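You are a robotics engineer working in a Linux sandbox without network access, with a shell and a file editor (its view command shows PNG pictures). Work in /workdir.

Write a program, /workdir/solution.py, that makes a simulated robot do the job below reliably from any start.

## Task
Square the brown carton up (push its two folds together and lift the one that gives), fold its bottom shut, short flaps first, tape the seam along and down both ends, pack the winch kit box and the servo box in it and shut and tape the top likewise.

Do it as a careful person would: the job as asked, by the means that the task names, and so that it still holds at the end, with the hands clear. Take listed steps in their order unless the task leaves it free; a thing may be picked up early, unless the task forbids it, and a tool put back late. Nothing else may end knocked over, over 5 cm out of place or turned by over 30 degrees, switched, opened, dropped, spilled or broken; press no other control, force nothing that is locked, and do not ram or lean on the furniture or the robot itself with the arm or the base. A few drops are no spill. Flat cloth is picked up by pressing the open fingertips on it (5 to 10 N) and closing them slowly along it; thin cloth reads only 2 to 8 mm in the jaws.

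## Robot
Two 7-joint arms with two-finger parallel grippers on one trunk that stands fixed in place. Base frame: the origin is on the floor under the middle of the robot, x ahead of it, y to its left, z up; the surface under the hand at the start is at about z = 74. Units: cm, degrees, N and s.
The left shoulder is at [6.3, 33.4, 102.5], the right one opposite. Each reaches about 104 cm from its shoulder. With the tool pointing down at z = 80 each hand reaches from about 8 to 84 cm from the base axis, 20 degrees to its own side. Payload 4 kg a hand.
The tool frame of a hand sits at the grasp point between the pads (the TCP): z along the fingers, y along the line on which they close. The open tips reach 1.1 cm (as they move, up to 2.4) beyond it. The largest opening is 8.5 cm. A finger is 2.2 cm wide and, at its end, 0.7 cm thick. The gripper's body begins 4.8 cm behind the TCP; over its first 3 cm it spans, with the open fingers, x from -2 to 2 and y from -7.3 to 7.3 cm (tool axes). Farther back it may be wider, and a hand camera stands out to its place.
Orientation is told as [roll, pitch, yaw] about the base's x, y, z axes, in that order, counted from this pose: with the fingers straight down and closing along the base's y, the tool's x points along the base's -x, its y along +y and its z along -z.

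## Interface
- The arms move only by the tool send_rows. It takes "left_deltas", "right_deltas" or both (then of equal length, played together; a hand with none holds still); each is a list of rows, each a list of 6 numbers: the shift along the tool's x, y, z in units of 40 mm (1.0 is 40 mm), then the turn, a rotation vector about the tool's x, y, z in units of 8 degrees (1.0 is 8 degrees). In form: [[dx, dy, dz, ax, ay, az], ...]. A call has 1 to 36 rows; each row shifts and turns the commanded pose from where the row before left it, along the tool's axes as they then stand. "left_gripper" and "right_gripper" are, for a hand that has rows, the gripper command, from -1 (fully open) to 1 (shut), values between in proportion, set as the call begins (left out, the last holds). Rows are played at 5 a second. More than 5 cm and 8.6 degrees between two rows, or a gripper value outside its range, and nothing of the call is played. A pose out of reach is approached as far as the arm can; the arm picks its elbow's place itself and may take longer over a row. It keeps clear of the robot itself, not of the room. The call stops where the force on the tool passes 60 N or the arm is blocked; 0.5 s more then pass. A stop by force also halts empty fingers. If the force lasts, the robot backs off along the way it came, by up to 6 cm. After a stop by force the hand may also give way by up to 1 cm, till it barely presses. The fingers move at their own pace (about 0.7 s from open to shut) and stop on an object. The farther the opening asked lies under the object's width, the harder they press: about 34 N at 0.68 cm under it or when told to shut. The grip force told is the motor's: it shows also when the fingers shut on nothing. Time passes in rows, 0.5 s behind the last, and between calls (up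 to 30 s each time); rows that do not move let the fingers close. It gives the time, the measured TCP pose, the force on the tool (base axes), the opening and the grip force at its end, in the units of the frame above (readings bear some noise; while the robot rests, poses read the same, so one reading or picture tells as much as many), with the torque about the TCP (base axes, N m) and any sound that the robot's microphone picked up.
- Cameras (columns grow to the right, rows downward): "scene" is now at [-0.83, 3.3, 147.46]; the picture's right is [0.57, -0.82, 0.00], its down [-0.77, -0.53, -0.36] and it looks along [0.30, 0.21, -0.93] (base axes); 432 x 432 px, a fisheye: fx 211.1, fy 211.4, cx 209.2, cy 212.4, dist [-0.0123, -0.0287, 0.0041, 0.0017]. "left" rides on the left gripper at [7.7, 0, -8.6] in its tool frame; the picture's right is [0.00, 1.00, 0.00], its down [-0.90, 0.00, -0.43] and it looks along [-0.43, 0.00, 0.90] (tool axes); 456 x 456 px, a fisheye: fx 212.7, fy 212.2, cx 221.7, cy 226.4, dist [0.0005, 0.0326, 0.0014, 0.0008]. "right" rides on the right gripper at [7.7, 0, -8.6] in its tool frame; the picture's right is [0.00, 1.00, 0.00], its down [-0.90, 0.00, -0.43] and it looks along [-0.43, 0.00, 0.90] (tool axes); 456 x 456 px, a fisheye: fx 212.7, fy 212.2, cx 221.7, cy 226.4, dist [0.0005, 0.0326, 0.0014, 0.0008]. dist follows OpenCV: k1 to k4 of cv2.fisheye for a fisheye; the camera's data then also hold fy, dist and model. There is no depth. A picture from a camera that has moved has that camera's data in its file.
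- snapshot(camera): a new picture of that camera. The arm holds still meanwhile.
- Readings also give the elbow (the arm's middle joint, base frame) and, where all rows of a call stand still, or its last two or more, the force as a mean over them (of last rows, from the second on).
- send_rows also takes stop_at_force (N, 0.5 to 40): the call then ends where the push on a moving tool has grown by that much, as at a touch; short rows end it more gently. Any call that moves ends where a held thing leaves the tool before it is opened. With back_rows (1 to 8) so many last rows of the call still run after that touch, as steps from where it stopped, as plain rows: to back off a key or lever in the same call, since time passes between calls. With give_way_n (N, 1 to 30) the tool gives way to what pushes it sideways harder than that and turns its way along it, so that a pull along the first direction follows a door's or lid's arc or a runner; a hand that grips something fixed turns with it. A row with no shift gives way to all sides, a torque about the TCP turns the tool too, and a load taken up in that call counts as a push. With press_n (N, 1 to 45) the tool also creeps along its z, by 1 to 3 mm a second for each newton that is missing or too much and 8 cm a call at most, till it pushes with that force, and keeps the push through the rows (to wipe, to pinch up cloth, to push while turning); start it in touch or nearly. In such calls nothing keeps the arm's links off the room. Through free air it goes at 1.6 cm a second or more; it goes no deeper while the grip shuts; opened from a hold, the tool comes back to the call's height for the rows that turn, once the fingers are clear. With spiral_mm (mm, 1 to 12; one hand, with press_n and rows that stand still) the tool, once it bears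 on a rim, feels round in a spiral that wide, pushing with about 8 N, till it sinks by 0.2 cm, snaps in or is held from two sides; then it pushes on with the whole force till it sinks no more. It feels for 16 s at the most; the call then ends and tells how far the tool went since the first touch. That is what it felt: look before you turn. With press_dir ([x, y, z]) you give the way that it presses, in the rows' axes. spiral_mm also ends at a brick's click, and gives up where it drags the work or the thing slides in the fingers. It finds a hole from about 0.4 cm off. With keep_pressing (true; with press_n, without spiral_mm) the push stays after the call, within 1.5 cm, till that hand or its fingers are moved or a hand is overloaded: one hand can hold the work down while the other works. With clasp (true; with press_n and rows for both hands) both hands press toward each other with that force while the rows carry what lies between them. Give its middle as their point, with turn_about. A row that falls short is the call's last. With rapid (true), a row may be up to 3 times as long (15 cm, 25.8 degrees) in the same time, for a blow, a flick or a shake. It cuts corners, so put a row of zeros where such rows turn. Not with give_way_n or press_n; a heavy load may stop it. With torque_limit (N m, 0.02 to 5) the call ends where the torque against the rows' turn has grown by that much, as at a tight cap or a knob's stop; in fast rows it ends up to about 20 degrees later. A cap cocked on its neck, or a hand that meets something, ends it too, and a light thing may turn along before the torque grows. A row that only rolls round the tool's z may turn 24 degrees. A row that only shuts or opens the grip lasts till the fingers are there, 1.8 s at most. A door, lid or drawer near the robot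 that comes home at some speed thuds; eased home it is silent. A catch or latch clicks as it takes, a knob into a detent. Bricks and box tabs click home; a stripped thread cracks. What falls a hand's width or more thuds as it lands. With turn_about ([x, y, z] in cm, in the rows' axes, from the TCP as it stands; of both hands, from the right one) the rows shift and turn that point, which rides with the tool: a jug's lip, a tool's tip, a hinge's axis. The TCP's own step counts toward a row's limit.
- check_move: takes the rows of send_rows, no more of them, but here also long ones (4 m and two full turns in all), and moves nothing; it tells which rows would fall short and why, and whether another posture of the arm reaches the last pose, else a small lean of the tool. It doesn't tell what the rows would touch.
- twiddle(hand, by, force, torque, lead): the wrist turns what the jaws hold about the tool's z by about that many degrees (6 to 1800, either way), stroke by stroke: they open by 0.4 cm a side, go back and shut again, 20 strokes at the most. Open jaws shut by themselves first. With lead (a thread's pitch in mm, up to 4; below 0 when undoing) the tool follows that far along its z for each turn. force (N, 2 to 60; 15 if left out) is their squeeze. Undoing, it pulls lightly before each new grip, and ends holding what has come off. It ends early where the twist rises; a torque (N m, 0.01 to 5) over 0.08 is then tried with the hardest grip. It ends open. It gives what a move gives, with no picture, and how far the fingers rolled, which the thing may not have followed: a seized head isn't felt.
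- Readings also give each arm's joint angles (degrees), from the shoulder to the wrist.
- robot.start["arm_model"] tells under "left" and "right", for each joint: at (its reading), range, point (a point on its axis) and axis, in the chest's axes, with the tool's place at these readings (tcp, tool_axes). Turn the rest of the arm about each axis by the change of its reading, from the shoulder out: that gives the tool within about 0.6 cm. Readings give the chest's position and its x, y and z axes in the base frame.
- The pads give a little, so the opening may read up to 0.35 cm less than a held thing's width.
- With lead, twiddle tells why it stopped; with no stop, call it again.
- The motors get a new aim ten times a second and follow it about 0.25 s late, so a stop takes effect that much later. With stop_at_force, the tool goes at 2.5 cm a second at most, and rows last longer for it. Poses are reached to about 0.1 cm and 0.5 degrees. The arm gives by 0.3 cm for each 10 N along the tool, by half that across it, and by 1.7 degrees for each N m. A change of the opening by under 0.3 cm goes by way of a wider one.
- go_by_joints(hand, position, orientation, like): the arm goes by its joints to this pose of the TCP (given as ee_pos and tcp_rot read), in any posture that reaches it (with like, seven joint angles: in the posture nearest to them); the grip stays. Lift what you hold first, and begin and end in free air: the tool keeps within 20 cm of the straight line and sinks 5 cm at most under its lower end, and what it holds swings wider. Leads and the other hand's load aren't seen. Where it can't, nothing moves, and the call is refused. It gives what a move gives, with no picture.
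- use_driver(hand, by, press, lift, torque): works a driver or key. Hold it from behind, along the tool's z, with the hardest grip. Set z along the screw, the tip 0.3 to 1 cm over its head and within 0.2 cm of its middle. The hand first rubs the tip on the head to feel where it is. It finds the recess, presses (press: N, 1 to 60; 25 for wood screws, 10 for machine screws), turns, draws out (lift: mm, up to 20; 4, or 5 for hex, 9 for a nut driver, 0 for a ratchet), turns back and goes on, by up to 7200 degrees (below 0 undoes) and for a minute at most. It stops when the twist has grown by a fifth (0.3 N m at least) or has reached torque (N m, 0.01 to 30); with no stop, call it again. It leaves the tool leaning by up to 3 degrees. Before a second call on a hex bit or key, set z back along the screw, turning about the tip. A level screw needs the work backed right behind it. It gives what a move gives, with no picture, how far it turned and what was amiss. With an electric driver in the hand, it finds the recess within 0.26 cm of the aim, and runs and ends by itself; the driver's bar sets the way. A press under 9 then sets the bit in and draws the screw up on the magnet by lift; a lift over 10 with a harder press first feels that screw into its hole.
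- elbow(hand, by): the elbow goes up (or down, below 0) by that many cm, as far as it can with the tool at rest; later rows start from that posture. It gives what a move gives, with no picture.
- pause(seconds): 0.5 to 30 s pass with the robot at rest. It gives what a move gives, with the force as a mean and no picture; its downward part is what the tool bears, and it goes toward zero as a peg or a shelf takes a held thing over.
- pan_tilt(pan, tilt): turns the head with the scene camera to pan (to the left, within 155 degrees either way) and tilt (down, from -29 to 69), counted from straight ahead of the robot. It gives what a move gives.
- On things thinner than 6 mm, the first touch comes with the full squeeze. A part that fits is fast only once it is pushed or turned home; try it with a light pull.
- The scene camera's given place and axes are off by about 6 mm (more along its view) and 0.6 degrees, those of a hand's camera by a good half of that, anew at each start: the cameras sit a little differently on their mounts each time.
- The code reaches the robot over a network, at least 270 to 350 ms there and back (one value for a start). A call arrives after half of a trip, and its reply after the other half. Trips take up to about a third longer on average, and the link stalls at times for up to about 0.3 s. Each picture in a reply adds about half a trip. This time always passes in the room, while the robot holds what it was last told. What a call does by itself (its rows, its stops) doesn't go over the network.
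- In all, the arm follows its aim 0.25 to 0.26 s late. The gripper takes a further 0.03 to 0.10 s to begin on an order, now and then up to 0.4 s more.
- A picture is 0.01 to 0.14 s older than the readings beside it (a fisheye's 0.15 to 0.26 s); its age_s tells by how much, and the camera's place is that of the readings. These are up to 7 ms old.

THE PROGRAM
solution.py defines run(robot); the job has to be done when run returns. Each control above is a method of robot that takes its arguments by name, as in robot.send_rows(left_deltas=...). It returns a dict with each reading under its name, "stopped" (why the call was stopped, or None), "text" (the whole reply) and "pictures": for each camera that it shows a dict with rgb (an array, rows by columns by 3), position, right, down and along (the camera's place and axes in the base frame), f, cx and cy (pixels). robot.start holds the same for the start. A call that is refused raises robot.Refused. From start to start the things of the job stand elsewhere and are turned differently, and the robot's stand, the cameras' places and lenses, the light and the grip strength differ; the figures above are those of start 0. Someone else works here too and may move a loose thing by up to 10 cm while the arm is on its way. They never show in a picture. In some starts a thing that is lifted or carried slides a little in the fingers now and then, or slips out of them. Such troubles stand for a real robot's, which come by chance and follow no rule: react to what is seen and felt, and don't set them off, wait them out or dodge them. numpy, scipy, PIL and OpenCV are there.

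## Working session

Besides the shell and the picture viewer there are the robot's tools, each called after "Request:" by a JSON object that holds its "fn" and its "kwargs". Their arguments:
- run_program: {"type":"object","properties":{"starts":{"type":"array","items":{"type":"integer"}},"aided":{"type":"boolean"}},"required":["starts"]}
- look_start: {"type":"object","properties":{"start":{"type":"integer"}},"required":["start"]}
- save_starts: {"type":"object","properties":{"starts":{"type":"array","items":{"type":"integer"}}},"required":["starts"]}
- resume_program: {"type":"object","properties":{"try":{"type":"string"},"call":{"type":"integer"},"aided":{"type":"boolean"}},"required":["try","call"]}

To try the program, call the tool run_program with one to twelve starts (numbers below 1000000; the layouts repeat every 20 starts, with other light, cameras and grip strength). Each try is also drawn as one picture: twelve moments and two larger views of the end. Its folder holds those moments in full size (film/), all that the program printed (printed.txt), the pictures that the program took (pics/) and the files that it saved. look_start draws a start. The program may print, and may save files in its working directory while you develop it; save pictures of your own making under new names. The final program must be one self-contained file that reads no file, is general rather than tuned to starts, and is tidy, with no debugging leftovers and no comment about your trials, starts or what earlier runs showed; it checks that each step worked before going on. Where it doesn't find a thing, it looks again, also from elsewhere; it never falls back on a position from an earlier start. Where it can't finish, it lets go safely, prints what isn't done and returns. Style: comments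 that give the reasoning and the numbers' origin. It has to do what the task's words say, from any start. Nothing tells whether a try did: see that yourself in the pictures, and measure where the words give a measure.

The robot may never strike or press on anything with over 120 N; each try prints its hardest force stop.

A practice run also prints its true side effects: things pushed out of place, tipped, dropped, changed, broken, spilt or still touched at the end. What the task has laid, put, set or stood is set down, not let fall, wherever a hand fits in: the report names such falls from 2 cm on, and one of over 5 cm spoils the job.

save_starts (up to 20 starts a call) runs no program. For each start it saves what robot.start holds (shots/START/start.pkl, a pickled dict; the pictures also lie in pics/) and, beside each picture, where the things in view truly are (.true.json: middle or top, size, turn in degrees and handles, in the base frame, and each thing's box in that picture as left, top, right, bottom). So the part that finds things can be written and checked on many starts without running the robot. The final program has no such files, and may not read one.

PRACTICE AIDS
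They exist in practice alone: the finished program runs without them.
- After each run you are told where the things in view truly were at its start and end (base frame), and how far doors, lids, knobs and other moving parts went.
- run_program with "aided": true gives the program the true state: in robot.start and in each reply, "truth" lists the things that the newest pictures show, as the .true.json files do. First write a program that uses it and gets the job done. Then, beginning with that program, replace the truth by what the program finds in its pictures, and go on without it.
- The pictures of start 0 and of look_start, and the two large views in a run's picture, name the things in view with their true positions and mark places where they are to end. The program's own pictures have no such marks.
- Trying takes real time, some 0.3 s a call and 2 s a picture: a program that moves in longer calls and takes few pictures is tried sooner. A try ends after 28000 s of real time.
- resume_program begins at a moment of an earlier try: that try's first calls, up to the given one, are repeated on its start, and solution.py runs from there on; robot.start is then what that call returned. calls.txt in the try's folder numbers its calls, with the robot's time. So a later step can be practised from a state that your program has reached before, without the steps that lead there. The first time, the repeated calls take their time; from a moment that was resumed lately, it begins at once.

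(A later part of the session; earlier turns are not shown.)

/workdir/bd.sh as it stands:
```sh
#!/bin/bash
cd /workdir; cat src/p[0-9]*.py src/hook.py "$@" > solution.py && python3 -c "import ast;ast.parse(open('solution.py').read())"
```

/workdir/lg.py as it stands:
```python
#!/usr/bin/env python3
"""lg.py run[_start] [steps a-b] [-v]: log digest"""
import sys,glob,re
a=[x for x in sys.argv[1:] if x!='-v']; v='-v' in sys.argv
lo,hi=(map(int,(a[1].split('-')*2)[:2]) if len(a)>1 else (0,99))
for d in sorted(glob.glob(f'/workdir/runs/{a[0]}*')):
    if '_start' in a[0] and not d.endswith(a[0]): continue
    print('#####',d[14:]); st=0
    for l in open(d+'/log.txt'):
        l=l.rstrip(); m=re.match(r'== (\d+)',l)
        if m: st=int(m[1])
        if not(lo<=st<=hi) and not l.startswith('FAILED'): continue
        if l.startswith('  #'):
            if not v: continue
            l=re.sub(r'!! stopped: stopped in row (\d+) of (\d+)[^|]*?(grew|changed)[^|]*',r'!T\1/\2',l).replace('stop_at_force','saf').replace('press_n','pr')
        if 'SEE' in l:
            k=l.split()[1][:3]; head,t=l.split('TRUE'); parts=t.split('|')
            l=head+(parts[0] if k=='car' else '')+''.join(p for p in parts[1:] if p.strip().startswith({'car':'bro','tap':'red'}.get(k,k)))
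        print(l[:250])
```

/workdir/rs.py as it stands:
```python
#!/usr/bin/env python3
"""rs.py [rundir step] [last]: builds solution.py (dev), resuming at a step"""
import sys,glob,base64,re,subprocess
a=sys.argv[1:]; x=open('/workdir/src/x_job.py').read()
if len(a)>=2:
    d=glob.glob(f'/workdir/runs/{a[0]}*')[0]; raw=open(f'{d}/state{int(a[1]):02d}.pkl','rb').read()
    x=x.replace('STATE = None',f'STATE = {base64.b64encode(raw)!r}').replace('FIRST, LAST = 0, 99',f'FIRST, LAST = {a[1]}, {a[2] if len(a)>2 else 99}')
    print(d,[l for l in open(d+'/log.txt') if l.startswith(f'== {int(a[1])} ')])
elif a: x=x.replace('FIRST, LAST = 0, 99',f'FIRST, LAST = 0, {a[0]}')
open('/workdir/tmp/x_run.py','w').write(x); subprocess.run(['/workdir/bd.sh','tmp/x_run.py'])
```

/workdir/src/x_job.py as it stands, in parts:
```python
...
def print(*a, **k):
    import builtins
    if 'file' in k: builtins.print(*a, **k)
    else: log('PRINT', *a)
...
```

Request:
{"fn": "run_program", "kwargs": {"starts": [34,26,15,4], "aided": true}}

```text
start 34: the program crashed; ended at 0 s after 0 calls; force stops 0; side effects: none; picture: runs/062_start34/film.png
truly, at the start (base frame, cm): brown carton middle [43.9, -7.2, 74.2], turned -89.0 degrees; winch kit box middle [36.8, 18.1, 76.2], turned 114.0 degrees; brown carton inside top [39.4, -7.2, 81.8], turned -89.0 degrees; servo box middle [49.4, 14.4, 75.8], turned -34.0 degrees; brown carton back wall middle [44.1, -22.2, 75.1], turned to 178.0 degrees (shut 90.0, open 0.0); brown carton back bottom flap middle [35.2, -22.3, 75.1], turned to 0.0 degrees (shut 90.0, open 0.0); brown carton back top flap middle [53.0, -22.0, 75.1], turned to 0.0 degrees (shut 90.0, open 0.0); brown carton left wall middle [43.8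, -3.7, 74.8], turned to 2.0 degrees (shut 90.0, open 0.0); brown carton front bottom flap middle [35.0, -7.3, 74.2], turned to 0.0 degrees (shut 90.0, open 0.0); brown carton left bottom flap middle [35.4, -3.8, 74.8], turned to 0.0 degrees (shut 90.0, open 0.0); brown carton front top flap middle [52.8, -7.0, 74.2], turned to 0.0 degrees (shut 90.0, open 0.0); brown carton left top flap middle [52.3, -3.5, 74.8], turned to 0.0 degrees (shut 90.0, open 0.0); carton leaflet middle [70.9, -12.9, 87.3], turned -84.0 degrees; teal club t-shirt middle [75.1, 28.1, 77.8]; red tape gun middle [46.9, -45.5, 76.9], turned 10.0 degrees
truly, at the end (base frame, cm): brown carton middle [43.9, -7.2, 74.2], turned -89.0 degrees; winch kit box middle [36.8, 18.1, 76.2], turned 114.0 degrees; brown carton inside top [39.4, -7.2, 81.8], turned -89.0 degrees; servo box middle [49.4, 14.4, 75.8], turned -34.0 degrees; brown carton back wall middle [44.1, -22.2, 75.1], turned to 178.0 degrees (shut 90.0, open 0.0); brown carton back bottom flap middle [35.2, -22.3, 75.1], turned to 0.0 degrees (shut 90.0, open 0.0); brown carton back top flap middle [53.0, -22.0, 75.1], turned to 0.0 degrees (shut 90.0, open 0.0); brown carton left wall middle [43.8, -3.7, 74.8], turned to 2.0 degrees (shut 90.0, open 0.0); brown carton front bottom flap middle [35.0, -7.3, 74.2], turned to 0.0 degrees (shut 90.0, open 0.0); brown carton left bottom flap middle [35.4, -3.8, 74.8], turned to 0.0 degrees (shut 90.0, open 0.0); brown carton front top flap middle [52.8, -7.0, 74.2], turned to 0.0 degrees (shut 90.0, open 0.0); brown carton left top flap middle [52.3, -3.5, 74.8], turned to 0.0 degrees (shut 90.0, open 0.0); carton leaflet middle [70.9, -12.9, 87.3], turned -84.0 degrees; teal club t-shirt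 middle [75.1, 28.1, 77.8]; red tape gun middle [46.9, -45.5, 76.9], turned 10.0 degrees
truly, parts that move: brown carton back wall turns from 90 (shut) to 0 (open) degrees: 178 at the start, 178 to 178 on the way, 178 at the end; brown carton back bottom flap turns from 90 (shut) to 0 (open) degrees: 0 at the start, 0 to 0 on the way, 0 at the end; brown carton back top flap turns from 90 (shut) to 0 (open) degrees: 0 at the start, 0 to 0 on the way, 0 at the end; brown carton left wall turns from 90 (shut) to 0 (open) degrees: 2 at the start, 2 to 2 on the way, 2 at the end; brown carton front bottom flap turns from 90 (shut) to 0 (open) degrees: 0 at the start, 0 to 0 on the way, 0 at the end; brown carton left bottom flap turns from 90 (shut) to 0 (open) degrees: 0 at the start, 0 to 0 on the way, 0 at the end; brown carton front top flap turns from 90 (shut) to 0 (open) degrees: 0 at the start, 0 to 0 on the way, 0 at the end; brown carton left top flap turns from 90 (shut) to 0 (open) degrees: 0 at the start, 0 to 0 on the way, 0 at the end
Traceback (most recent call last):
  File "solution.py", line 1728, in <module>
    for _c in (Pose, Place, Shape, Box, HeldGun): _c.__module__ = 'sol'; setattr(_m, _c.__name__, _c)
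                                        ^^^^^^^
NameError: name 'HeldGun' is not defined. Did you mean: 'held_gun'?

start 26: the program crashed; ended at 0 s after 0 calls; force stops 0; side effects: none; picture: runs/062_start26/film.png
truly, at the start (base frame, cm): winch kit box middle [40.1, 3.4, 76.2], turned -172.0 degrees; brown carton inside top [47.7, -12.6, 81.8], turned -110.0 degrees; servo box middle [41.7, 13.4, 75.8], turned 92.0 degrees; brown carton back wall middle [46.8, -28.2, 75.1], turned to 178.0 degrees (shut 90.0, open 0.0); brown carton back top flap middle [55.1, -31.3, 75.1], turned to 0.0 degrees (shut 90.0, open 0.0); brown carton back bottom flap middle [38.4, -25.2, 75.1], turned to 0.0 degrees (shut 90.0, open 0.0); brown carton left wall middle [53.1, -10.8, 74.8], turned to 2.0 degrees (shut 90.0, open 0.0); brown carton front top flap middle [60.2, -17.2, 74.2], turned to 0.0 degrees (shut 90.0, open 0.0); brown carton front bottom flap middle [43.5, -11.1, 74.2], turned to 0.0 degrees (shut 90.0, open 0.0); brown carton left top flap middle [61.1, -13.7, 74.8], turned to 0.0 degrees (shut 90.0, open 0.0); brown carton left bottom flap middle [45.1, -8.0, 74.8], turned to 0.0 degrees (shut 90.0, open 0.0); red tape gun middle [47.4, -53.1, 76.9], turned 0.0 degrees; carton leaflet middle [83.2, -34.8, 87.3], turned -97.0 degrees
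truly, at the end (base frame, cm): winch kit box middle [40.1, 3.4, 76.2], turned -172.0 degrees; brown carton inside top [47.7, -12.6, 81.8], turned -110.0 degrees; servo box middle [41.7, 13.4, 75.8], turned 92.0 degrees; brown carton back wall middle [46.8, -28.2, 75.1], turned to 178.0 degrees (shut 90.0, open 0.0); brown carton back top flap middle [55.1, -31.3, 75.1], turned to 0.0 degrees (shut 90.0, open 0.0); brown carton back bottom flap middle [38.4, -25.2, 75.1], turned to 0.0 degrees (shut 90.0, open 0.0); brown carton left wall middle [53.1, -10.8, 74.8], turned to 2.0 degrees (shut 90.0, open 0.0); brown carton front top flap middle [60.2, -17.2, 74.2], turned to 0.0 degrees (shut 90.0, open 0.0); brown carton front bottom flap middle [43.5, -11.1, 74.2], turned to 0.0 degrees (shut 90.0, open 0.0); brown carton left top flap middle [61.1, -13.7, 74.8], turned to 0.0 degrees (shut 90.0, open 0.0); brown carton left bottom flap middle [45.1, -8.0, 74.8], turned to 0.0 degrees (shut 90.0, open 0.0); red tape gun middle [47.4, -53.1, 76.9], turned 0.0 degrees; carton leaflet middle [83.2, -34.8, 87.3], turned -97.0 degrees
truly, parts that move: brown carton back wall turns from 90 (shut) to 0 (open) degrees: 178 at the start, 178 to 178 on the way, 178 at the end; brown carton back top flap turns from 90 (shut) to 0 (open) degrees: 0 at the start, 0 to 0 on the way, 0 at the end; brown carton back bottom flap turns from 90 (shut) to 0 (open) degrees: 0 at the start, 0 to 0 on the way, 0 at the end; brown carton left wall turns from 90 (shut) to 0 (open) degrees: 2 at the start, 2 to 2 on the way, 2 at the end; brown carton front top flap turns from 90 (shut) to 0 (open) degrees: 0 at the start, 0 to 0 on the way, 0 at the end; brown carton front bottom flap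 turns from 90 (shut) to 0 (open) degrees: 0 at the start, 0 to 0 on the way, 0 at the end; brown carton left top flap turns from 90 (shut) to 0 (open) degrees: 0 at the start, 0 to 0 on the way, 0 at the end; brown carton left bottom flap turns from 90 (shut) to 0 (open) degrees: 0 at the start, 0 to 0 on the way, 0 at the end
Traceback (most recent call last):
  File "solution.py", line 1728, in <module>
    for _c in (Pose, Place, Shape, Box, HeldGun): _c.__module__ = 'sol'; setattr(_m, _c.__name__, _c)
                                        ^^^^^^^
NameError: name 'HeldGun' is not defined. Did you mean: 'held_gun'?

start 15: the program crashed; ended at 0 s after 0 calls; force stops 0; side effects: none; picture: runs/062_start15/film.png
truly, at the start (base frame, cm): winch kit box middle [32.4, -7.8, 76.2], turned 12.0 degrees; brown carton inside top [43.2, -25.2, 81.8], turned -81.0 degrees; servo box middle [48.7, -4.5, 75.8], turned 142.0 degrees; brown carton back wall middle [50.0, -39.3, 75.1], turned to 178.0 degrees (shut 90.0, open 0.0); brown carton back top flap middle [58.8, -37.9, 75.1], turned to 0.0 degrees (shut 90.0, open 0.0); brown carton back bottom flap middle [41.2, -40.7, 75.1], turned to 0.0 degrees (shut 90.0, open 0.0); red tape gun middle [45.6, -65.6, 76.9], turned 5.0 degrees; carton leaflet middle [73.7, -33.7, 87.3], turned -87.0 degrees; brown carton left bottom flap middle [38.7, -22.4, 74.8], turned to 0.0 degrees (shut 90.0, open 0.0); brown carton left wall middle [47.1, -21.0, 74.8], turned to 2.0 degrees (shut 90.0, open 0.0); brown carton front bottom flap middle [38.9, -25.9, 74.2], turned to 0.0 degrees (shut 90.0, open 0.0); brown carton left top flap middle [55.5, -19.7, 74.8], turned to 0.0 degrees (shut 90.0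, open 0.0); brown carton front top flap middle [56.4, -23.1, 74.2], turned to 0.0 degrees (shut 90.0, open 0.0); teal club t-shirt middle [75.4, -75.6, 77.5]
truly, at the end (base frame, cm): winch kit box middle [32.4, -7.8, 76.2], turned 12.0 degrees; brown carton inside top [43.2, -25.2, 81.8], turned -81.0 degrees; servo box middle [48.7, -4.5, 75.8], turned 142.0 degrees; brown carton back wall middle [50.0, -39.3, 75.1], turned to 178.0 degrees (shut 90.0, open 0.0); brown carton back top flap middle [58.8, -37.9, 75.1], turned to 0.0 degrees (shut 90.0, open 0.0); brown carton back bottom flap middle [41.2, -40.7, 75.1], turned to 0.0 degrees (shut 90.0, open 0.0); red tape gun middle [45.6, -65.6, 76.9], turned 5.0 degrees; carton leaflet middle [73.7, -33.7, 87.3], turned -87.0 degrees; brown carton left bottom flap middle [38.7, -22.4, 74.8], turned to 0.0 degrees (shut 90.0, open 0.0); brown carton left wall middle [47.1, -21.0, 74.8], turned to 2.0 degrees (shut 90.0, open 0.0); brown carton front bottom flap middle [38.9, -25.9, 74.2], turned to 0.0 degrees (shut 90.0, open 0.0); brown carton left top flap middle [55.5, -19.7, 74.8], turned to 0.0 degrees (shut 90.0, open 0.0); brown carton front top flap middle [56.4, -23.1, 74.2], turned to 0.0 degrees (shut 90.0, open 0.0); teal club t-shirt middle [75.4, -75.6, 77.5]
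truly, parts that move: brown carton back wall turns from 90 (shut) to 0 (open) degrees: 178 at the start, 178 to 178 on the way, 178 at the end; brown carton back top flap turns from 90 (shut) to 0 (open) degrees: 0 at the start, 0 to 0 on the way, 0 at the end; brown carton back bottom flap turns from 90 (shut) to 0 (open) degrees: 0 at the start, 0 to 0 on the way, 0 at the end; brown carton left bottom flap turns from 90 (shut) to 0 (open) degrees: 0 at the start, 0 to 0 on the way, 0 at the end; brown carton left wall turns from 90 (shut) to 0 (open) degrees: 2 at the start, 2 to 2 on the way, 2 at the end; brown carton front bottom flap turns from 90 (shut) to 0 (open) degrees: 0 at the start, 0 to 0 on the way, 0 at the end; brown carton left top flap turns from 90 (shut) to 0 (open) degrees: 0 at the start, 0 to 0 on the way, 0 at the end; brown carton front top flap turns from 90 (shut) to 0 (open) degrees: 0 at the start, 0 to 0 on the way, 0 at the end
Traceback (most recent call last):
  File "solution.py", line 1728, in <module>
    for _c in (Pose, Place, Shape, Box, HeldGun): _c.__module__ = 'sol'; setattr(_m, _c.__name__, _c)
                                        ^^^^^^^
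NameError: name 'HeldGun' is not defined. Did you mean: 'held_gun'?

start 4: the program crashed; ended at 0 s after 0 calls; force stops 0; side effects: none; picture: runs/062_start4/film.png
truly, at the start (base frame, cm): brown carton middle [39.5, -11.0, 74.2], turned -90.0 degrees; winch kit box middle [34.7, 18.0, 76.2], turned -5.0 degrees; brown carton inside top [35.0, -11.0, 81.8], turned -90.0 degrees; servo box middle [46.9, 9.5, 75.8], turned -21.0 degrees; brown carton back top flap middle [48.4, -26.0, 75.1], turned to 0.0 degrees (shut 90.0, open 0.0); teal club t-shirt middle [70.1, 23.2, 77.8]; brown carton back wall middle [39.5, -26.0, 75.1], turned to 178.0 degrees (shut 90.0, open 0.0); carton leaflet middle [67.5, -18.5, 87.3], turned -90.0 degrees; brown carton left top flap middle [48.0, -7.5, 74.8], turned to 0.0 degrees (shut 90.0, open 0.0); brown carton back bottom flap middle [30.6, -26.0, 75.1], turned to 0.0 degrees (shut 90.0, open 0.0); brown carton front top flap middle [48.4, -11.0, 74.2], turned to 0.0 degrees (shut 90.0, open 0.0); brown carton left wall middle [39.5, -7.5, 74.8], turned to 2.0 degrees (shut 90.0, open 0.0); red tape gun middle [40.5, -51.5, 76.9], turned 0.0 degrees; brown carton front bottom flap middle [30.6, -11.0, 74.2], turned to 0.0 degrees (shut 90.0, open 0.0); brown carton left bottom flap middle [31.0, -7.5, 74.8], turned to 0.0 degrees (shut 90.0, open 0.0)
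truly, at the end (base frame, cm): brown carton middle [39.5, -11.0, 74.2], turned -90.0 degrees; winch kit box middle [34.7, 18.0, 76.2], turned -5.0 degrees; brown carton inside top [35.0, -11.0, 81.8], turned -90.0 degrees; servo box middle [46.9, 9.5, 75.8], turned -21.0 degrees; brown carton back top flap middle [48.4, -26.0, 75.1], turned to 0.0 degrees (shut 90.0, open 0.0); teal club t-shirt middle [70.1, 23.2, 77.8]; brown carton back wall middle [39.5, -26.0, 75.1], turned to 178.0 degrees (shut 90.0, open 0.0); carton leaflet middle [67.5, -18.5, 87.3], turned -90.0 degrees; brown carton left top flap middle [48.0, -7.5, 74.8], turned to 0.0 degrees (shut 90.0, open 0.0); brown carton back bottom flap middle [30.6, -26.0, 75.1], turned to 0.0 degrees (shut 90.0, open 0.0); brown carton front top flap middle [48.4, -11.0, 74.2], turned to 0.0 degrees (shut 90.0, open 0.0); brown carton left wall middle [39.5, -7.5, 74.8], turned to 2.0 degrees (shut 90.0, open 0.0); red tape gun middle [40.5, -51.5, 76.9], turned 0.0 degrees; brown carton front bottom flap middle [30.6, -11.0, 74.2], turned to 0.0 degrees (shut 90.0, open 0.0); brown carton left bottom flap middle [31.0, -7.5, 74.8], turned to 0.0 degrees (shut 90.0, open 0.0)
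truly, parts that move: brown carton back top flap turns from 90 (shut) to 0 (open) degrees: 0 at the start, 0 to 0 on the way, 0 at the end; brown carton back wall turns from 90 (shut) to 0 (open) degrees: 178 at the start, 178 to 178 on the way, 178 at the end; brown carton left top flap turns from 90 (shut) to 0 (open) degrees: 0 at the start, 0 to 0 on the way, 0 at the end; brown carton back bottom flap turns from 90 (shut) to 0 (open) degrees: 0 at the start, 0 to 0 on the way, 0 at the end; brown carton front top flap turns from 90 (shut) to 0 (open) degrees: 0 at the start, 0 to 0 on the way, 0 at the end; brown carton left wall turns from 90 (shut) to 0 (open) degrees: 2 at the start, 2 to 2 on the way, 2 at the end; brown carton front bottom flap turns from 90 (shut) to 0 (open) degrees: 0 at the start, 0 to 0 on the way, 0 at the end; brown carton left bottom flap turns from 90 (shut) to 0 (open) degrees: 0 at the start, 0 to 0 on the way, 0 at the end
Traceback (most recent call last):
  File "solution.py", line 1728, in <module>
    for _c in (Pose, Place, Shape, Box, HeldGun): _c.__module__ = 'sol'; setattr(_m, _c.__name__, _c)
                                        ^^^^^^^
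NameError: name 'HeldGun' is not defined. Did you mean: 'held_gun'?
```

```bash
cd /workdir && ./lg.py 062 | grep -v "SEE" | cut -c1-220
```

```text
##### 062_start15Traceback (most recent call last):
  File "/workdir/./lg.py", line 9, in <module>
    for l in open(d+'/log.txt'):
             ~~~~^^^^^^^^^^^^^^
FileNotFoundError: [Errno 2] No such file or directory: '/workdir/runs/062_start15/log.txt'
```

```bash
cd /workdir && sed -i '1,3d' src/x_job.py && head -3 src/x_job.py && cat > chk.py <<'E'
import runpy,dis,builtins,types,sys
g=runpy.run_path('/workdir/solution.py'); code=compile(open('/workdir/solution.py').read(),'s','exec')
attrs=set(); uses=set()
def walk(c):
    prev=None
    for i in dis.get_instructions(c):
        if i.opname=='LOAD_GLOBAL' and i.argval not in g and not hasattr(builtins,i.argval): print('UNDEFINED',i.argval,c.co_name)
        if i.opname=='STORE_ATTR': attrs.add(i.argval)
        if i.opname in('LOAD_ATTR','LOAD_METHOD') and prev and prev.argval in('self','hands','seam','tube','eyes'): uses.add((i.argval,c.co_name))
        prev=i
    for k in c.co_consts:
        if isinstance(k,types.CodeType): walk(k)
walk(code)
for v in g.values():
    if isinstance(v,type): attrs|=set(dir(v))
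for a,n in uses:
    if a not in attrs: print('NO ATTR',a,n)
print('checked')
E
sed -i 's#python3 -c "import ast.*#python3 chk.py#' bd.sh && ./rs.py
```

```text
STATE = None
FIRST, LAST = 0, 99
def print(*a, **k):
checked
```

Request:
{"fn": "run_program", "kwargs": {"starts": [34,26,15,4], "aided": true}}

```text
start 34: the program ran to its end; ended at 389 s after 158 calls; force stops 0; side effects: carton back bottom is still touched; tape gun is still touched; picture: runs/063_start34/film.png
truly, at the start (base frame, cm): brown carton middle [43.9, -7.2, 74.2], turned -89.0 degrees; winch kit box middle [36.8, 18.1, 76.2], turned 114.0 degrees; brown carton inside top [39.4, -7.2, 81.8], turned -89.0 degrees; servo box middle [49.4, 14.4, 75.8], turned -34.0 degrees; brown carton back wall middle [44.1, -22.2, 75.1], turned to 178.0 degrees (shut 90.0, open 0.0); brown carton back bottom flap middle [35.2, -22.3, 75.1], turned to 0.0 degrees (shut 90.0, open 0.0); brown carton back top flap middle [53.0, -22.0, 75.1], turned to 0.0 degrees (shut 90.0, open 0.0); brown carton left wall middle [43.8, -3.7, 74.8], turned to 2.0 degrees (shut 90.0, open 0.0); brown carton front bottom flap middle [35.0, -7.3, 74.2], turned to 0.0 degrees (shut 90.0, open 0.0); brown carton left bottom flap middle [35.4, -3.8, 74.8], turned to 0.0 degrees (shut 90.0, open 0.0); brown carton front top flap middle [52.8, -7.0, 74.2], turned to 0.0 degrees (shut 90.0, open 0.0); brown carton left top flap middle [52.3, -3.5, 74.8], turned to 0.0 degrees (shut 90.0, open 0.0); carton leaflet middle [70.9, -12.9, 87.3], turned -84.0 degrees; teal club t-shirt middle [75.1, 28.1, 77.8]; red tape gun middle [46.9, -45.5, 76.9], turned 10.0 degrees
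truly, at the end (base frame, cm): brown carton middle [45.1, -21.0, 86.6], turned 7.0 degrees; winch kit box middle [36.8, 18.1, 76.2], turned 114.0 degrees; brown carton inside top [44.2, -13.4, 91.1], turned 7.0 degrees; servo box middle [49.4, 14.4, 75.8], turned -34.0 degrees; brown carton back bottom flap middle [44.1, -9.5, 91.7], turned to 90.4 degrees (shut 90.0, open 0.0); brown carton back wall middle [43.7, -5.7, 86.6], turned to 91.7 degrees (shut 90.0, open 0.0); red tape gun middle [35.7, -14.8, 108.5], turned 3.0 degrees; brown carton right bottom flap middle [51.7, -12.4, 91.1], turned to 92.8 degrees (shut 90.0, open 0.0); brown carton front bottom flap middle [44.7, -17.2, 91.7], turned to 90.4 degrees (shut 90.0, open 0.0); brown carton left bottom flap middle [37.1, -14.4, 91.1], turned to 93.5 degrees (shut 90.0, open 0.0); brown carton right wall middle [55.5, -12.0, 86.6], turned to 88.3 degrees (shut 90.0, open 0.0); brown carton left wall middle [33.3, -14.7, 86.6], turned to 88.3 degrees (shut 90.0, open 0.0); brown carton back top flap middle [43.7, -5.7, 77.8], turned to -0.3 degrees (shut 90.0, open 0.0); brown carton left top flap middle [33.3, -14.7, 78.1], turned to 0.0 degrees (shut 90.0, open 0.0); carton leaflet middle [70.9, -12.9, 87.3], turned -84.0 degrees
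truly, parts that move: brown carton back wall turns from 90 (shut) to 0 (open) degrees: 178 at the start, 45 to 178 on the way, 91.7 at the end; brown carton back bottom flap turns from 90 (shut) to 0 (open) degrees: 0 at the start, 0 to 90.4 on the way, 90.4 at the end; brown carton back top flap turns from 90 (shut) to 0 (open) degrees: 0 at the start, -0.3 to 1.1 on the way, -0.3 at the end; brown carton left wall turns from 90 (shut) to 0 (open) degrees: 2 at the start, 2 to 135 on the way, 88.3 at the end; brown carton front bottom flap turns from 90 (shut) to 0 (open) degrees: 0 at the start, 0 to 90.5 on the way, 90.4 at the end; brown carton left bottom flap turns from 90 (shut) to 0 (open) degrees: 0 at the start, 0 to 171.4 on the way, 93.5 at the end; brown carton front top flap turns from 90 (shut) to 0 (open) degrees: 0 at the start, 0 to 2.4 on the way, 2.4 at the end; brown carton left top flap turns from 90 (shut) to 0 (open) degrees: 0 at the start, 0 to 0 on the way, 0 at the end

start 26: the program ran to its end; ended at 416 s after 178 calls; force stops 0; side effects: carton back bottom is still touched; tape gun is still touched; picture: runs/063_start26/film.png
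truly, at the start (base frame, cm): winch kit box middle [40.1, 3.4, 76.2], turned -172.0 degrees; brown carton inside top [47.7, -12.6, 81.8], turned -110.0 degrees; servo box middle [41.7, 13.4, 75.8], turned 92.0 degrees; brown carton back wall middle [46.8, -28.2, 75.1], turned to 178.0 degrees (shut 90.0, open 0.0); brown carton back top flap middle [55.1, -31.3, 75.1], turned to 0.0 degrees (shut 90.0, open 0.0); brown carton back bottom flap middle [38.4, -25.2, 75.1], turned to 0.0 degrees (shut 90.0, open 0.0); brown carton left wall middle [53.1, -10.8, 74.8], turned to 2.0 degrees (shut 90.0, open 0.0); brown carton front top flap middle [60.2, -17.2, 74.2], turned to 0.0 degrees (shut 90.0, open 0.0); brown carton front bottom flap middle [43.5, -11.1, 74.2], turned to 0.0 degrees (shut 90.0, open 0.0); brown carton left top flap middle [61.1, -13.7, 74.8], turned to 0.0 degrees (shut 90.0, open 0.0); brown carton left bottom flap middle [45.1, -8.0, 74.8], turned to 0.0 degrees (shut 90.0, open 0.0); red tape gun middle [47.4, -53.1, 76.9], turned 0.0 degrees; carton leaflet middle [83.2, -34.8, 87.3], turned -97.0 degrees
truly, at the end (base frame, cm): brown carton middle [45.9, -21.8, 86.6], turned 4.0 degrees; winch kit box middle [54.0, 18.8, 76.2], turned -173.0 degrees; brown carton inside top [45.3, -14.1, 91.1], turned 4.0 degrees; servo box middle [41.5, 17.9, 75.8], turned 92.0 degrees; brown carton back bottom flap middle [45.3, -10.2, 91.7], turned to 90.5 degrees (shut 90.0, open 0.0); brown carton back wall middle [45.0, -6.4, 86.6], turned to 91.1 degrees (shut 90.0, open 0.0); red tape gun middle [36.8, -14.8, 108.5], turned 3.0 degrees; brown carton right bottom flap middle [52.8, -13.5, 91.0], turned to 94.3 degrees (shut 90.0, open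 0.0); brown carton front bottom flap middle [45.6, -18.0, 91.7], turned to 90.4 degrees (shut 90.0, open 0.0); brown carton left bottom flap middle [38.1, -14.8, 91.2], turned to 92.5 degrees (shut 90.0, open 0.0); brown carton right wall middle [56.6, -13.2, 86.6], turned to 88.9 degrees (shut 90.0, open 0.0); brown carton left wall middle [34.3, -15.0, 86.6], turned to 88.9 degrees (shut 90.0, open 0.0); brown carton back top flap middle [45.0, -6.4, 77.8], turned to -0.5 degrees (shut 90.0, open 0.0); brown carton left top flap middle [34.3, -15.0, 78.2], turned to 0.0 degrees (shut 90.0, open 0.0)
truly, parts that move: brown carton back wall turns from 90 (shut) to 0 (open) degrees: 178 at the start, 45 to 178 on the way, 91.1 at the end; brown carton back top flap turns from 90 (shut) to 0 (open) degrees: 0 at the start, -0.5 to 1.1 on the way, -0.5 at the end; brown carton back bottom flap turns from 90 (shut) to 0 (open) degrees: 0 at the start, 0 to 90.5 on the way, 90.5 at the end; brown carton left wall turns from 90 (shut) to 0 (open) degrees: 2 at the start, 2 to 135 on the way, 88.9 at the end; brown carton front top flap turns from 90 (shut) to 0 (open) degrees: 0 at the start, 0 to 2 on the way, 2 at the end; brown carton front bottom flap turns from 90 (shut) to 0 (open) degrees: 0 at the start, -0.2 to 90.4 on the way, 90.4 at the end; brown carton left top flap turns from 90 (shut) to 0 (open) degrees: 0 at the start, 0 to 0 on the way, 0 at the end; brown carton left bottom flap turns from 90 (shut) to 0 (open) degrees: 0 at the start, 0 to 166.9 on the way, 92.5 at the end

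start 15: the program ran to its end; ended at 415 s after 189 calls; force stops 0; side effects: carton back bottom is still touched; tape gun is still touched; picture: runs/063_start15/film.png
truly, at the start (base frame, cm): winch kit box middle [32.4, -7.8, 76.2], turned 12.0 degrees; brown carton inside top [43.2, -25.2, 81.8], turned -81.0 degrees; servo box middle [48.7, -4.5, 75.8], turned 142.0 degrees; brown carton back wall middle [50.0, -39.3, 75.1], turned to 178.0 degrees (shut 90.0, open 0.0); brown carton back top flap middle [58.8, -37.9, 75.1], turned to 0.0 degrees (shut 90.0, open 0.0); brown carton back bottom flap middle [41.2, -40.7, 75.1], turned to 0.0 degrees (shut 90.0, open 0.0); red tape gun middle [45.6, -65.6, 76.9], turned 5.0 degrees; carton leaflet middle [73.7, -33.7, 87.3], turned -87.0 degrees; brown carton left bottom flap middle [38.7, -22.4, 74.8], turned to 0.0 degrees (shut 90.0, open 0.0); brown carton left wall middle [47.1, -21.0, 74.8], turned to 2.0 degrees (shut 90.0, open 0.0); brown carton front bottom flap middle [38.9, -25.9, 74.2], turned to 0.0 degrees (shut 90.0, open 0.0); brown carton left top flap middle [55.5, -19.7, 74.8], turned to 0.0 degrees (shut 90.0, open 0.0); brown carton front top flap middle [56.4, -23.1, 74.2], turned to 0.0 degrees (shut 90.0, open 0.0); teal club t-shirt middle [75.4, -75.6, 77.5]
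truly, at the end (base frame, cm): brown carton middle [45.3, -21.5, 86.6], turned 6.0 degrees; winch kit box middle [32.4, 18.0, 76.2], turned 11.0 degrees; brown carton inside top [44.4, -13.9, 91.1], turned 6.0 degrees; servo box middle [55.5, 16.0, 75.8], turned 142.0 degrees; brown carton back bottom flap middle [44.4, -10.0, 91.7], turned to 90.4 degrees (shut 90.0, open 0.0); brown carton back wall middle [44.0, -6.2, 86.6], turned to 91.7 degrees (shut 90.0, open 0.0); red tape gun middle [36.0, -14.5, 108.5], turned -7.0 degrees; brown carton right bottom flap middle [52.0, -13.0, 91.1], turned to 93.8 degrees (shut 90.0, open 0.0); brown carton front bottom flap middle [44.9, -17.7, 91.7], turned to 90.3 degrees (shut 90.0, open 0.0); brown carton left bottom flap middle [37.3, -14.8, 91.2], turned to 91.5 degrees (shut 90.0, open 0.0); brown carton right wall middle [55.8, -12.6, 86.6], turned to 88.3 degrees (shut 90.0, open 0.0); brown carton left wall middle [33.5, -15.1, 86.6], turned to 88.3 degrees (shut 90.0, open 0.0); brown carton back top flap middle [44.0, -6.2, 77.8], turned to 0.1 degrees (shut 90.0, open 0.0); brown carton left top flap middle [33.5, -15.1, 78.2], turned to 0.0 degrees (shut 90.0, open 0.0); carton leaflet middle [73.7, -33.7, 87.3], turned -87.0 degrees; teal club t-shirt middle [75.1, 13.2, 77.8]
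truly, parts that move: brown carton back wall turns from 90 (shut) to 0 (open) degrees: 178 at the start, 45 to 178 on the way, 91.7 at the end; brown carton back top flap turns from 90 (shut) to 0 (open) degrees: 0 at the start, -0.2 to 1.4 on the way, 0.1 at the end; brown carton back bottom flap turns from 90 (shut) to 0 (open) degrees: 0 at the start, -0.7 to 90.5 on the way, 90.4 at the end; brown carton left bottom flap turns from 90 (shut) to 0 (open) degrees: 0 at the start, 0 to 166.3 on the way, 91.5 at the end; brown carton left wall turns from 90 (shut) to 0 (open) degrees: 2 at the start, 2 to 135 on the way, 88.3 at the end; brown carton front bottom flap turns from 90 (shut) to 0 (open) degrees: 0 at the start, -0.7 to 90.4 on the way, 90.3 at the end; brown carton left top flap turns from 90 (shut) to 0 (open) degrees: 0 at the start, 0 to 0 on the way, 0 at the end; brown carton front top flap turns from 90 (shut) to 0 (open) degrees: 0 at the start, 0 to 2.1 on the way, 1.7 at the end

start 4: the program ran to its end; ended at 375 s after 158 calls; force stops 0; side effects: carton back bottom is still touched; tape gun is still touched; picture: runs/063_start4/film.png
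truly, at the start (base frame, cm): brown carton middle [39.5, -11.0, 74.2], turned -90.0 degrees; winch kit box middle [34.7, 18.0, 76.2], turned -5.0 degrees; brown carton inside top [35.0, -11.0, 81.8], turned -90.0 degrees; servo box middle [46.9, 9.5, 75.8], turned -21.0 degrees; brown carton back top flap middle [48.4, -26.0, 75.1], turned to 0.0 degrees (shut 90.0, open 0.0); teal club t-shirt middle [70.1, 23.2, 77.8]; brown carton back wall middle [39.5, -26.0, 75.1], turned to 178.0 degrees (shut 90.0, open 0.0); carton leaflet middle [67.5, -18.5, 87.3], turned -90.0 degrees; brown carton left top flap middle [48.0, -7.5, 74.8], turned to 0.0 degrees (shut 90.0, open 0.0); brown carton back bottom flap middle [30.6, -26.0, 75.1], turned to 0.0 degrees (shut 90.0, open 0.0); brown carton front top flap middle [48.4, -11.0, 74.2], turned to 0.0 degrees (shut 90.0, open 0.0); brown carton left wall middle [39.5, -7.5, 74.8], turned to 2.0 degrees (shut 90.0, open 0.0); red tape gun middle [40.5, -51.5, 76.9], turned 0.0 degrees; brown carton front bottom flap middle [30.6, -11.0, 74.2], turned to 0.0 degrees (shut 90.0, open 0.0); brown carton left bottom flap middle [31.0, -7.5, 74.8], turned to 0.0 degrees (shut 90.0, open 0.0)
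truly, at the end (base frame, cm): brown carton middle [42.3, -21.3, 86.6], turned 6.0 degrees; winch kit box middle [34.7, 18.0, 76.2], turned -5.0 degrees; brown carton inside top [41.6, -13.7, 91.1], turned 6.0 degrees; servo box middle [50.0, 17.0, 75.8], turned -21.0 degrees; brown carton back bottom flap middle [41.5, -9.8, 91.7], turned to 90.4 degrees (shut 90.0, open 0.0); brown carton back wall middle [41.2, -6.0, 86.6], turned to 91.4 degrees (shut 90.0, open 0.0); red tape gun middle [33.2, -14.4, 108.5], turned 2.0 degrees; brown carton right bottom flap middle [49.1, -12.9, 91.2], turned to 92.1 degrees (shut 90.0, open 0.0); brown carton front bottom flap middle [41.9, -17.5, 91.7], turned to 90.4 degrees (shut 90.0, open 0.0); brown carton left bottom flap middle [34.4, -14.5, 91.0], turned to 94.1 degrees (shut 90.0, open 0.0); brown carton right wall middle [52.9, -12.6, 86.6], turned to 88.6 degrees (shut 90.0, open 0.0); brown carton left wall middle [30.6, -14.8, 86.6], turned to 88.6 degrees (shut 90.0, open 0.0); brown carton back top flap middle [41.2, -6.0, 77.8], turned to 0.1 degrees (shut 90.0, open 0.0); brown carton left top flap middle [30.6, -14.8, 78.2], turned to 0.0 degrees (shut 90.0, open 0.0); carton leaflet middle [67.5, -18.5, 87.3], turned -90.0 degrees; teal club t-shirt middle [70.1, 23.2, 77.8]
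truly, parts that move: brown carton back top flap turns from 90 (shut) to 0 (open) degrees: 0 at the start, -0.3 to 1.2 on the way, 0.1 at the end; brown carton back wall turns from 90 (shut) to 0 (open) degrees: 178 at the start, 45 to 178 on the way, 91.4 at the end; brown carton left top flap turns from 90 (shut) to 0 (open) degrees: 0 at the start, 0 to 0 on the way, 0 at the end; brown carton back bottom flap turns from 90 (shut) to 0 (open) degrees: 0 at the start, 0 to 90.4 on the way, 90.4 at the end; brown carton front top flap turns from 90 (shut) to 0 (open) degrees: 0 at the start, 0 to 1.7 on the way, 1.6 at the end; brown carton left wall turns from 90 (shut) to 0 (open) degrees: 2 at the start, 2 to 135 on the way, 88.6 at the end; brown carton front bottom flap turns from 90 (shut) to 0 (open) degrees: 0 at the start, -0.1 to 90.5 on the way, 90.4 at the end; brown carton left bottom flap turns from 90 (shut) to 0 (open) degrees: 0 at the start, 0 to 172 on the way, 94.1 at the end
```

```bash
cd /workdir && ./lg.py 063 | grep -v "SEE" | cut -c1-220
```

```text
##### 063_start15
== 0 find the things call 0 t=0
== 1 square the carton up call 6 t=18
== 2 stand the carton up call 89 t=198
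== 3 fold the bottom's short flaps call 106 t=242
== 4 turn the seam toward the robot call 121 t=274
== 5 fold the bottom's long flaps call 135 t=300
== 6 tape the bottom call 147 t=319
  SWAP 0.08
Traceback (most recent call last):
  File "solution.py", line 1759, in run
    try: ok = job.attempt(step)
              ~~~~~~~~~~~^^^^^^
  File "solution.py", line 1675, in attempt
    step()
    ~~~~^^
  File "solution.py", line 1627, in tape
    whole = self.lay_strip(seated)
  File "solution.py", line 1598, in lay_strip
    if hands.reaches(RIGHT, self.gun_path(hop + [shifted(hop[-1], -4 * Z)], 2, 6)):
       ~~~~~~~~~~~~~^^^^^^^^^^^^^^^^^^^^^^^^^^^^^^^^^^^^^^^^^^^^^^^^^^^^^^^^^^^^^^
  File "solution.py", line 371, in reaches
    return "(row" not in self.robot.check_move(**{hand + "_deltas": self.rows(hand, path)})["text"]
                         ~~~~~~~~~~~~~~~~~~~~~^^^^^^^^^^^^^^^^^^^^^^^^^^^^^^^^^^^^^^^^^^^^^
  File "solution.py", line 1707, in g
    t += f" {h[0].upper()}{np.round(r[h + '_ee_pos'], 1).tolist()} F{r[h + '_wrist_force']} g{r[h + '_finger_gap']} q{np.round(r[h + '_joint angles']).astype(int).tolist()}".replace(', ', ',')
                                    ~^^^^^^^^^^^^^^^
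KeyError: 'right_ee_pos'

FAILED tape the bottom
backB=90 backW=92 frontB=90 leftB=92 leftW=88 rightB=94 rightW=88 | bro [45.3, -21.5, 86.6] y6 t90 | red [36.0, -14.5, 108.5] y-7 t87 | win [32.4, 18.0, 76.2] y11 t0 | ser [55.5, 16.0, 75.8] y142 t0
##### 063_start26
== 0 find the things call 0 t=0
== 1 square the carton up call 7 t=28
== 2 stand the carton up call 79 t=194
== 3 fold the bottom's short flaps call 97 t=241
== 4 turn the seam toward the robot call 112 t=275
== 5 fold the bottom's long flaps call 126 t=302
== 6 tape the bottom call 138 t=322
  SWAP 0.02
Traceback (most recent call last):
  File "solution.py", line 1759, in run
    try: ok = job.attempt(step)
              ~~~~~~~~~~~^^^^^^
  File "solution.py", line 1675, in attempt
    step()
    ~~~~^^
  File "solution.py", line 1627, in tape
    whole = self.lay_strip(seated)
  File "solution.py", line 1598, in lay_strip
    if hands.reaches(RIGHT, self.gun_path(hop + [shifted(hop[-1], -4 * Z)], 2, 6)):
       ~~~~~~~~~~~~~^^^^^^^^^^^^^^^^^^^^^^^^^^^^^^^^^^^^^^^^^^^^^^^^^^^^^^^^^^^^^^
  File "solution.py", line 371, in reaches
    return "(row" not in self.robot.check_move(**{hand + "_deltas": self.rows(hand, path)})["text"]
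                         ~~~~~~~~~~~~~~~~~~~~~^^^^^^^^^^^^^^^^^^^^^^^^^^^^^^^^^^^^^^^^^^^^^
  File "solution.py", line 1707, in g
    t += f" {h[0].upper()}{np.round(r[h + '_ee_pos'], 1).tolist()} F{r[h + '_wrist_force']} g{r[h + '_finger_gap']} q{np.round(r[h + '_joint angles']).astype(int).tolist()}".replace(', ', ',')
                                    ~^^^^^^^^^^^^^^^
KeyError: 'right_ee_pos'

FAILED tape the bottom
backB=90 backW=91 frontB=90 leftB=92 leftW=89 rightB=94 rightW=89 | bro [45.9, -21.8, 86.6] y4 t90 | red [36.8, -14.8, 108.5] y3 t89 | win [54.0, 18.8, 76.2] y-173 t0 | ser [41.5, 17.9, 75.8] y92 t0
##### 063_start34
== 0 find the things call 0 t=0
== 1 square the carton up call 7 t=28
PRINT Trouble: the carton sprang back to 74 degrees.
== 2 stand the carton up call 59 t=158
== 3 fold the bottom's short flaps call 77 t=207
== 4 turn the seam toward the robot call 92 t=242
== 5 fold the bottom's long flaps call 106 t=270
== 6 tape the bottom call 118 t=293
  SWAP 0.06
Traceback (most recent call last):
  File "solution.py", line 1759, in run
    try: ok = job.attempt(step)
              ~~~~~~~~~~~^^^^^^
  File "solution.py", line 1675, in attempt
    step()
    ~~~~^^
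  File "solution.py", line 1627, in tape
    whole = self.lay_strip(seated)
  File "solution.py", line 1598, in lay_strip
    if hands.reaches(RIGHT, self.gun_path(hop + [shifted(hop[-1], -4 * Z)], 2, 6)):
       ~~~~~~~~~~~~~^^^^^^^^^^^^^^^^^^^^^^^^^^^^^^^^^^^^^^^^^^^^^^^^^^^^^^^^^^^^^^
  File "solution.py", line 371, in reaches
    return "(row" not in self.robot.check_move(**{hand + "_deltas": self.rows(hand, path)})["text"]
                         ~~~~~~~~~~~~~~~~~~~~~^^^^^^^^^^^^^^^^^^^^^^^^^^^^^^^^^^^^^^^^^^^^^
  File "solution.py", line 1707, in g
    t += f" {h[0].upper()}{np.round(r[h + '_ee_pos'], 1).tolist()} F{r[h + '_wrist_force']} g{r[h + '_finger_gap']} q{np.round(r[h + '_joint angles']).astype(int).tolist()}".replace(', ', ',')
                                    ~^^^^^^^^^^^^^^^
KeyError: 'right_ee_pos'

FAILED tape the bottom
backB=90 backW=92 frontB=90 leftB=94 leftW=88 rightB=93 rightW=88 | bro [45.1, -21.0, 86.6] y7 t90 | red [35.7, -14.8, 108.5] y3 t89 | win [36.8, 18.1, 76.2] y114 t0 | ser [49.4, 14.4, 75.8] y-34 t0
##### 063_start4
== 0 find the things call 0 t=0
== 1 square the carton up call 7 t=29
== 2 stand the carton up call 61 t=156
== 3 fold the bottom's short flaps call 78 t=203
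== 4 turn the seam toward the robot call 91 t=228
== 5 fold the bottom's long flaps call 105 t=256
== 6 tape the bottom call 117 t=276
  SWAP 0.03
Traceback (most recent call last):
  File "solution.py", line 1759, in run
    try: ok = job.attempt(step)
              ~~~~~~~~~~~^^^^^^
  File "solution.py", line 1675, in attempt
    step()
    ~~~~^^
  File "solution.py", line 1627, in tape
    whole = self.lay_strip(seated)
  File "solution.py", line 1598, in lay_strip
    if hands.reaches(RIGHT, self.gun_path(hop + [shifted(hop[-1], -4 * Z)], 2, 6)):
       ~~~~~~~~~~~~~^^^^^^^^^^^^^^^^^^^^^^^^^^^^^^^^^^^^^^^^^^^^^^^^^^^^^^^^^^^^^^
  File "solution.py", line 371, in reaches
    return "(row" not in self.robot.check_move(**{hand + "_deltas": self.rows(hand, path)})["text"]
                         ~~~~~~~~~~~~~~~~~~~~~^^^^^^^^^^^^^^^^^^^^^^^^^^^^^^^^^^^^^^^^^^^^^
  File "solution.py", line 1707, in g
    t += f" {h[0].upper()}{np.round(r[h + '_ee_pos'], 1).tolist()} F{r[h + '_wrist_force']} g{r[h + '_finger_gap']} q{np.round(r[h + '_joint angles']).astype(int).tolist()}".replace(', ', ',')
                                    ~^^^^^^^^^^^^^^^
KeyError: 'right_ee_pos'

FAILED tape the bottom
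backB=90 backW=91 frontB=90 leftB=94 leftW=89 rightB=92 rightW=89 | bro [42.3, -21.3, 86.6] y6 t90 | red [33.2, -14.4, 108.5] y2 t89 | win [34.7, 18.0, 76.2] y-5 t0 | ser [50.0, 17.0, 75.8] y-21 t0
```

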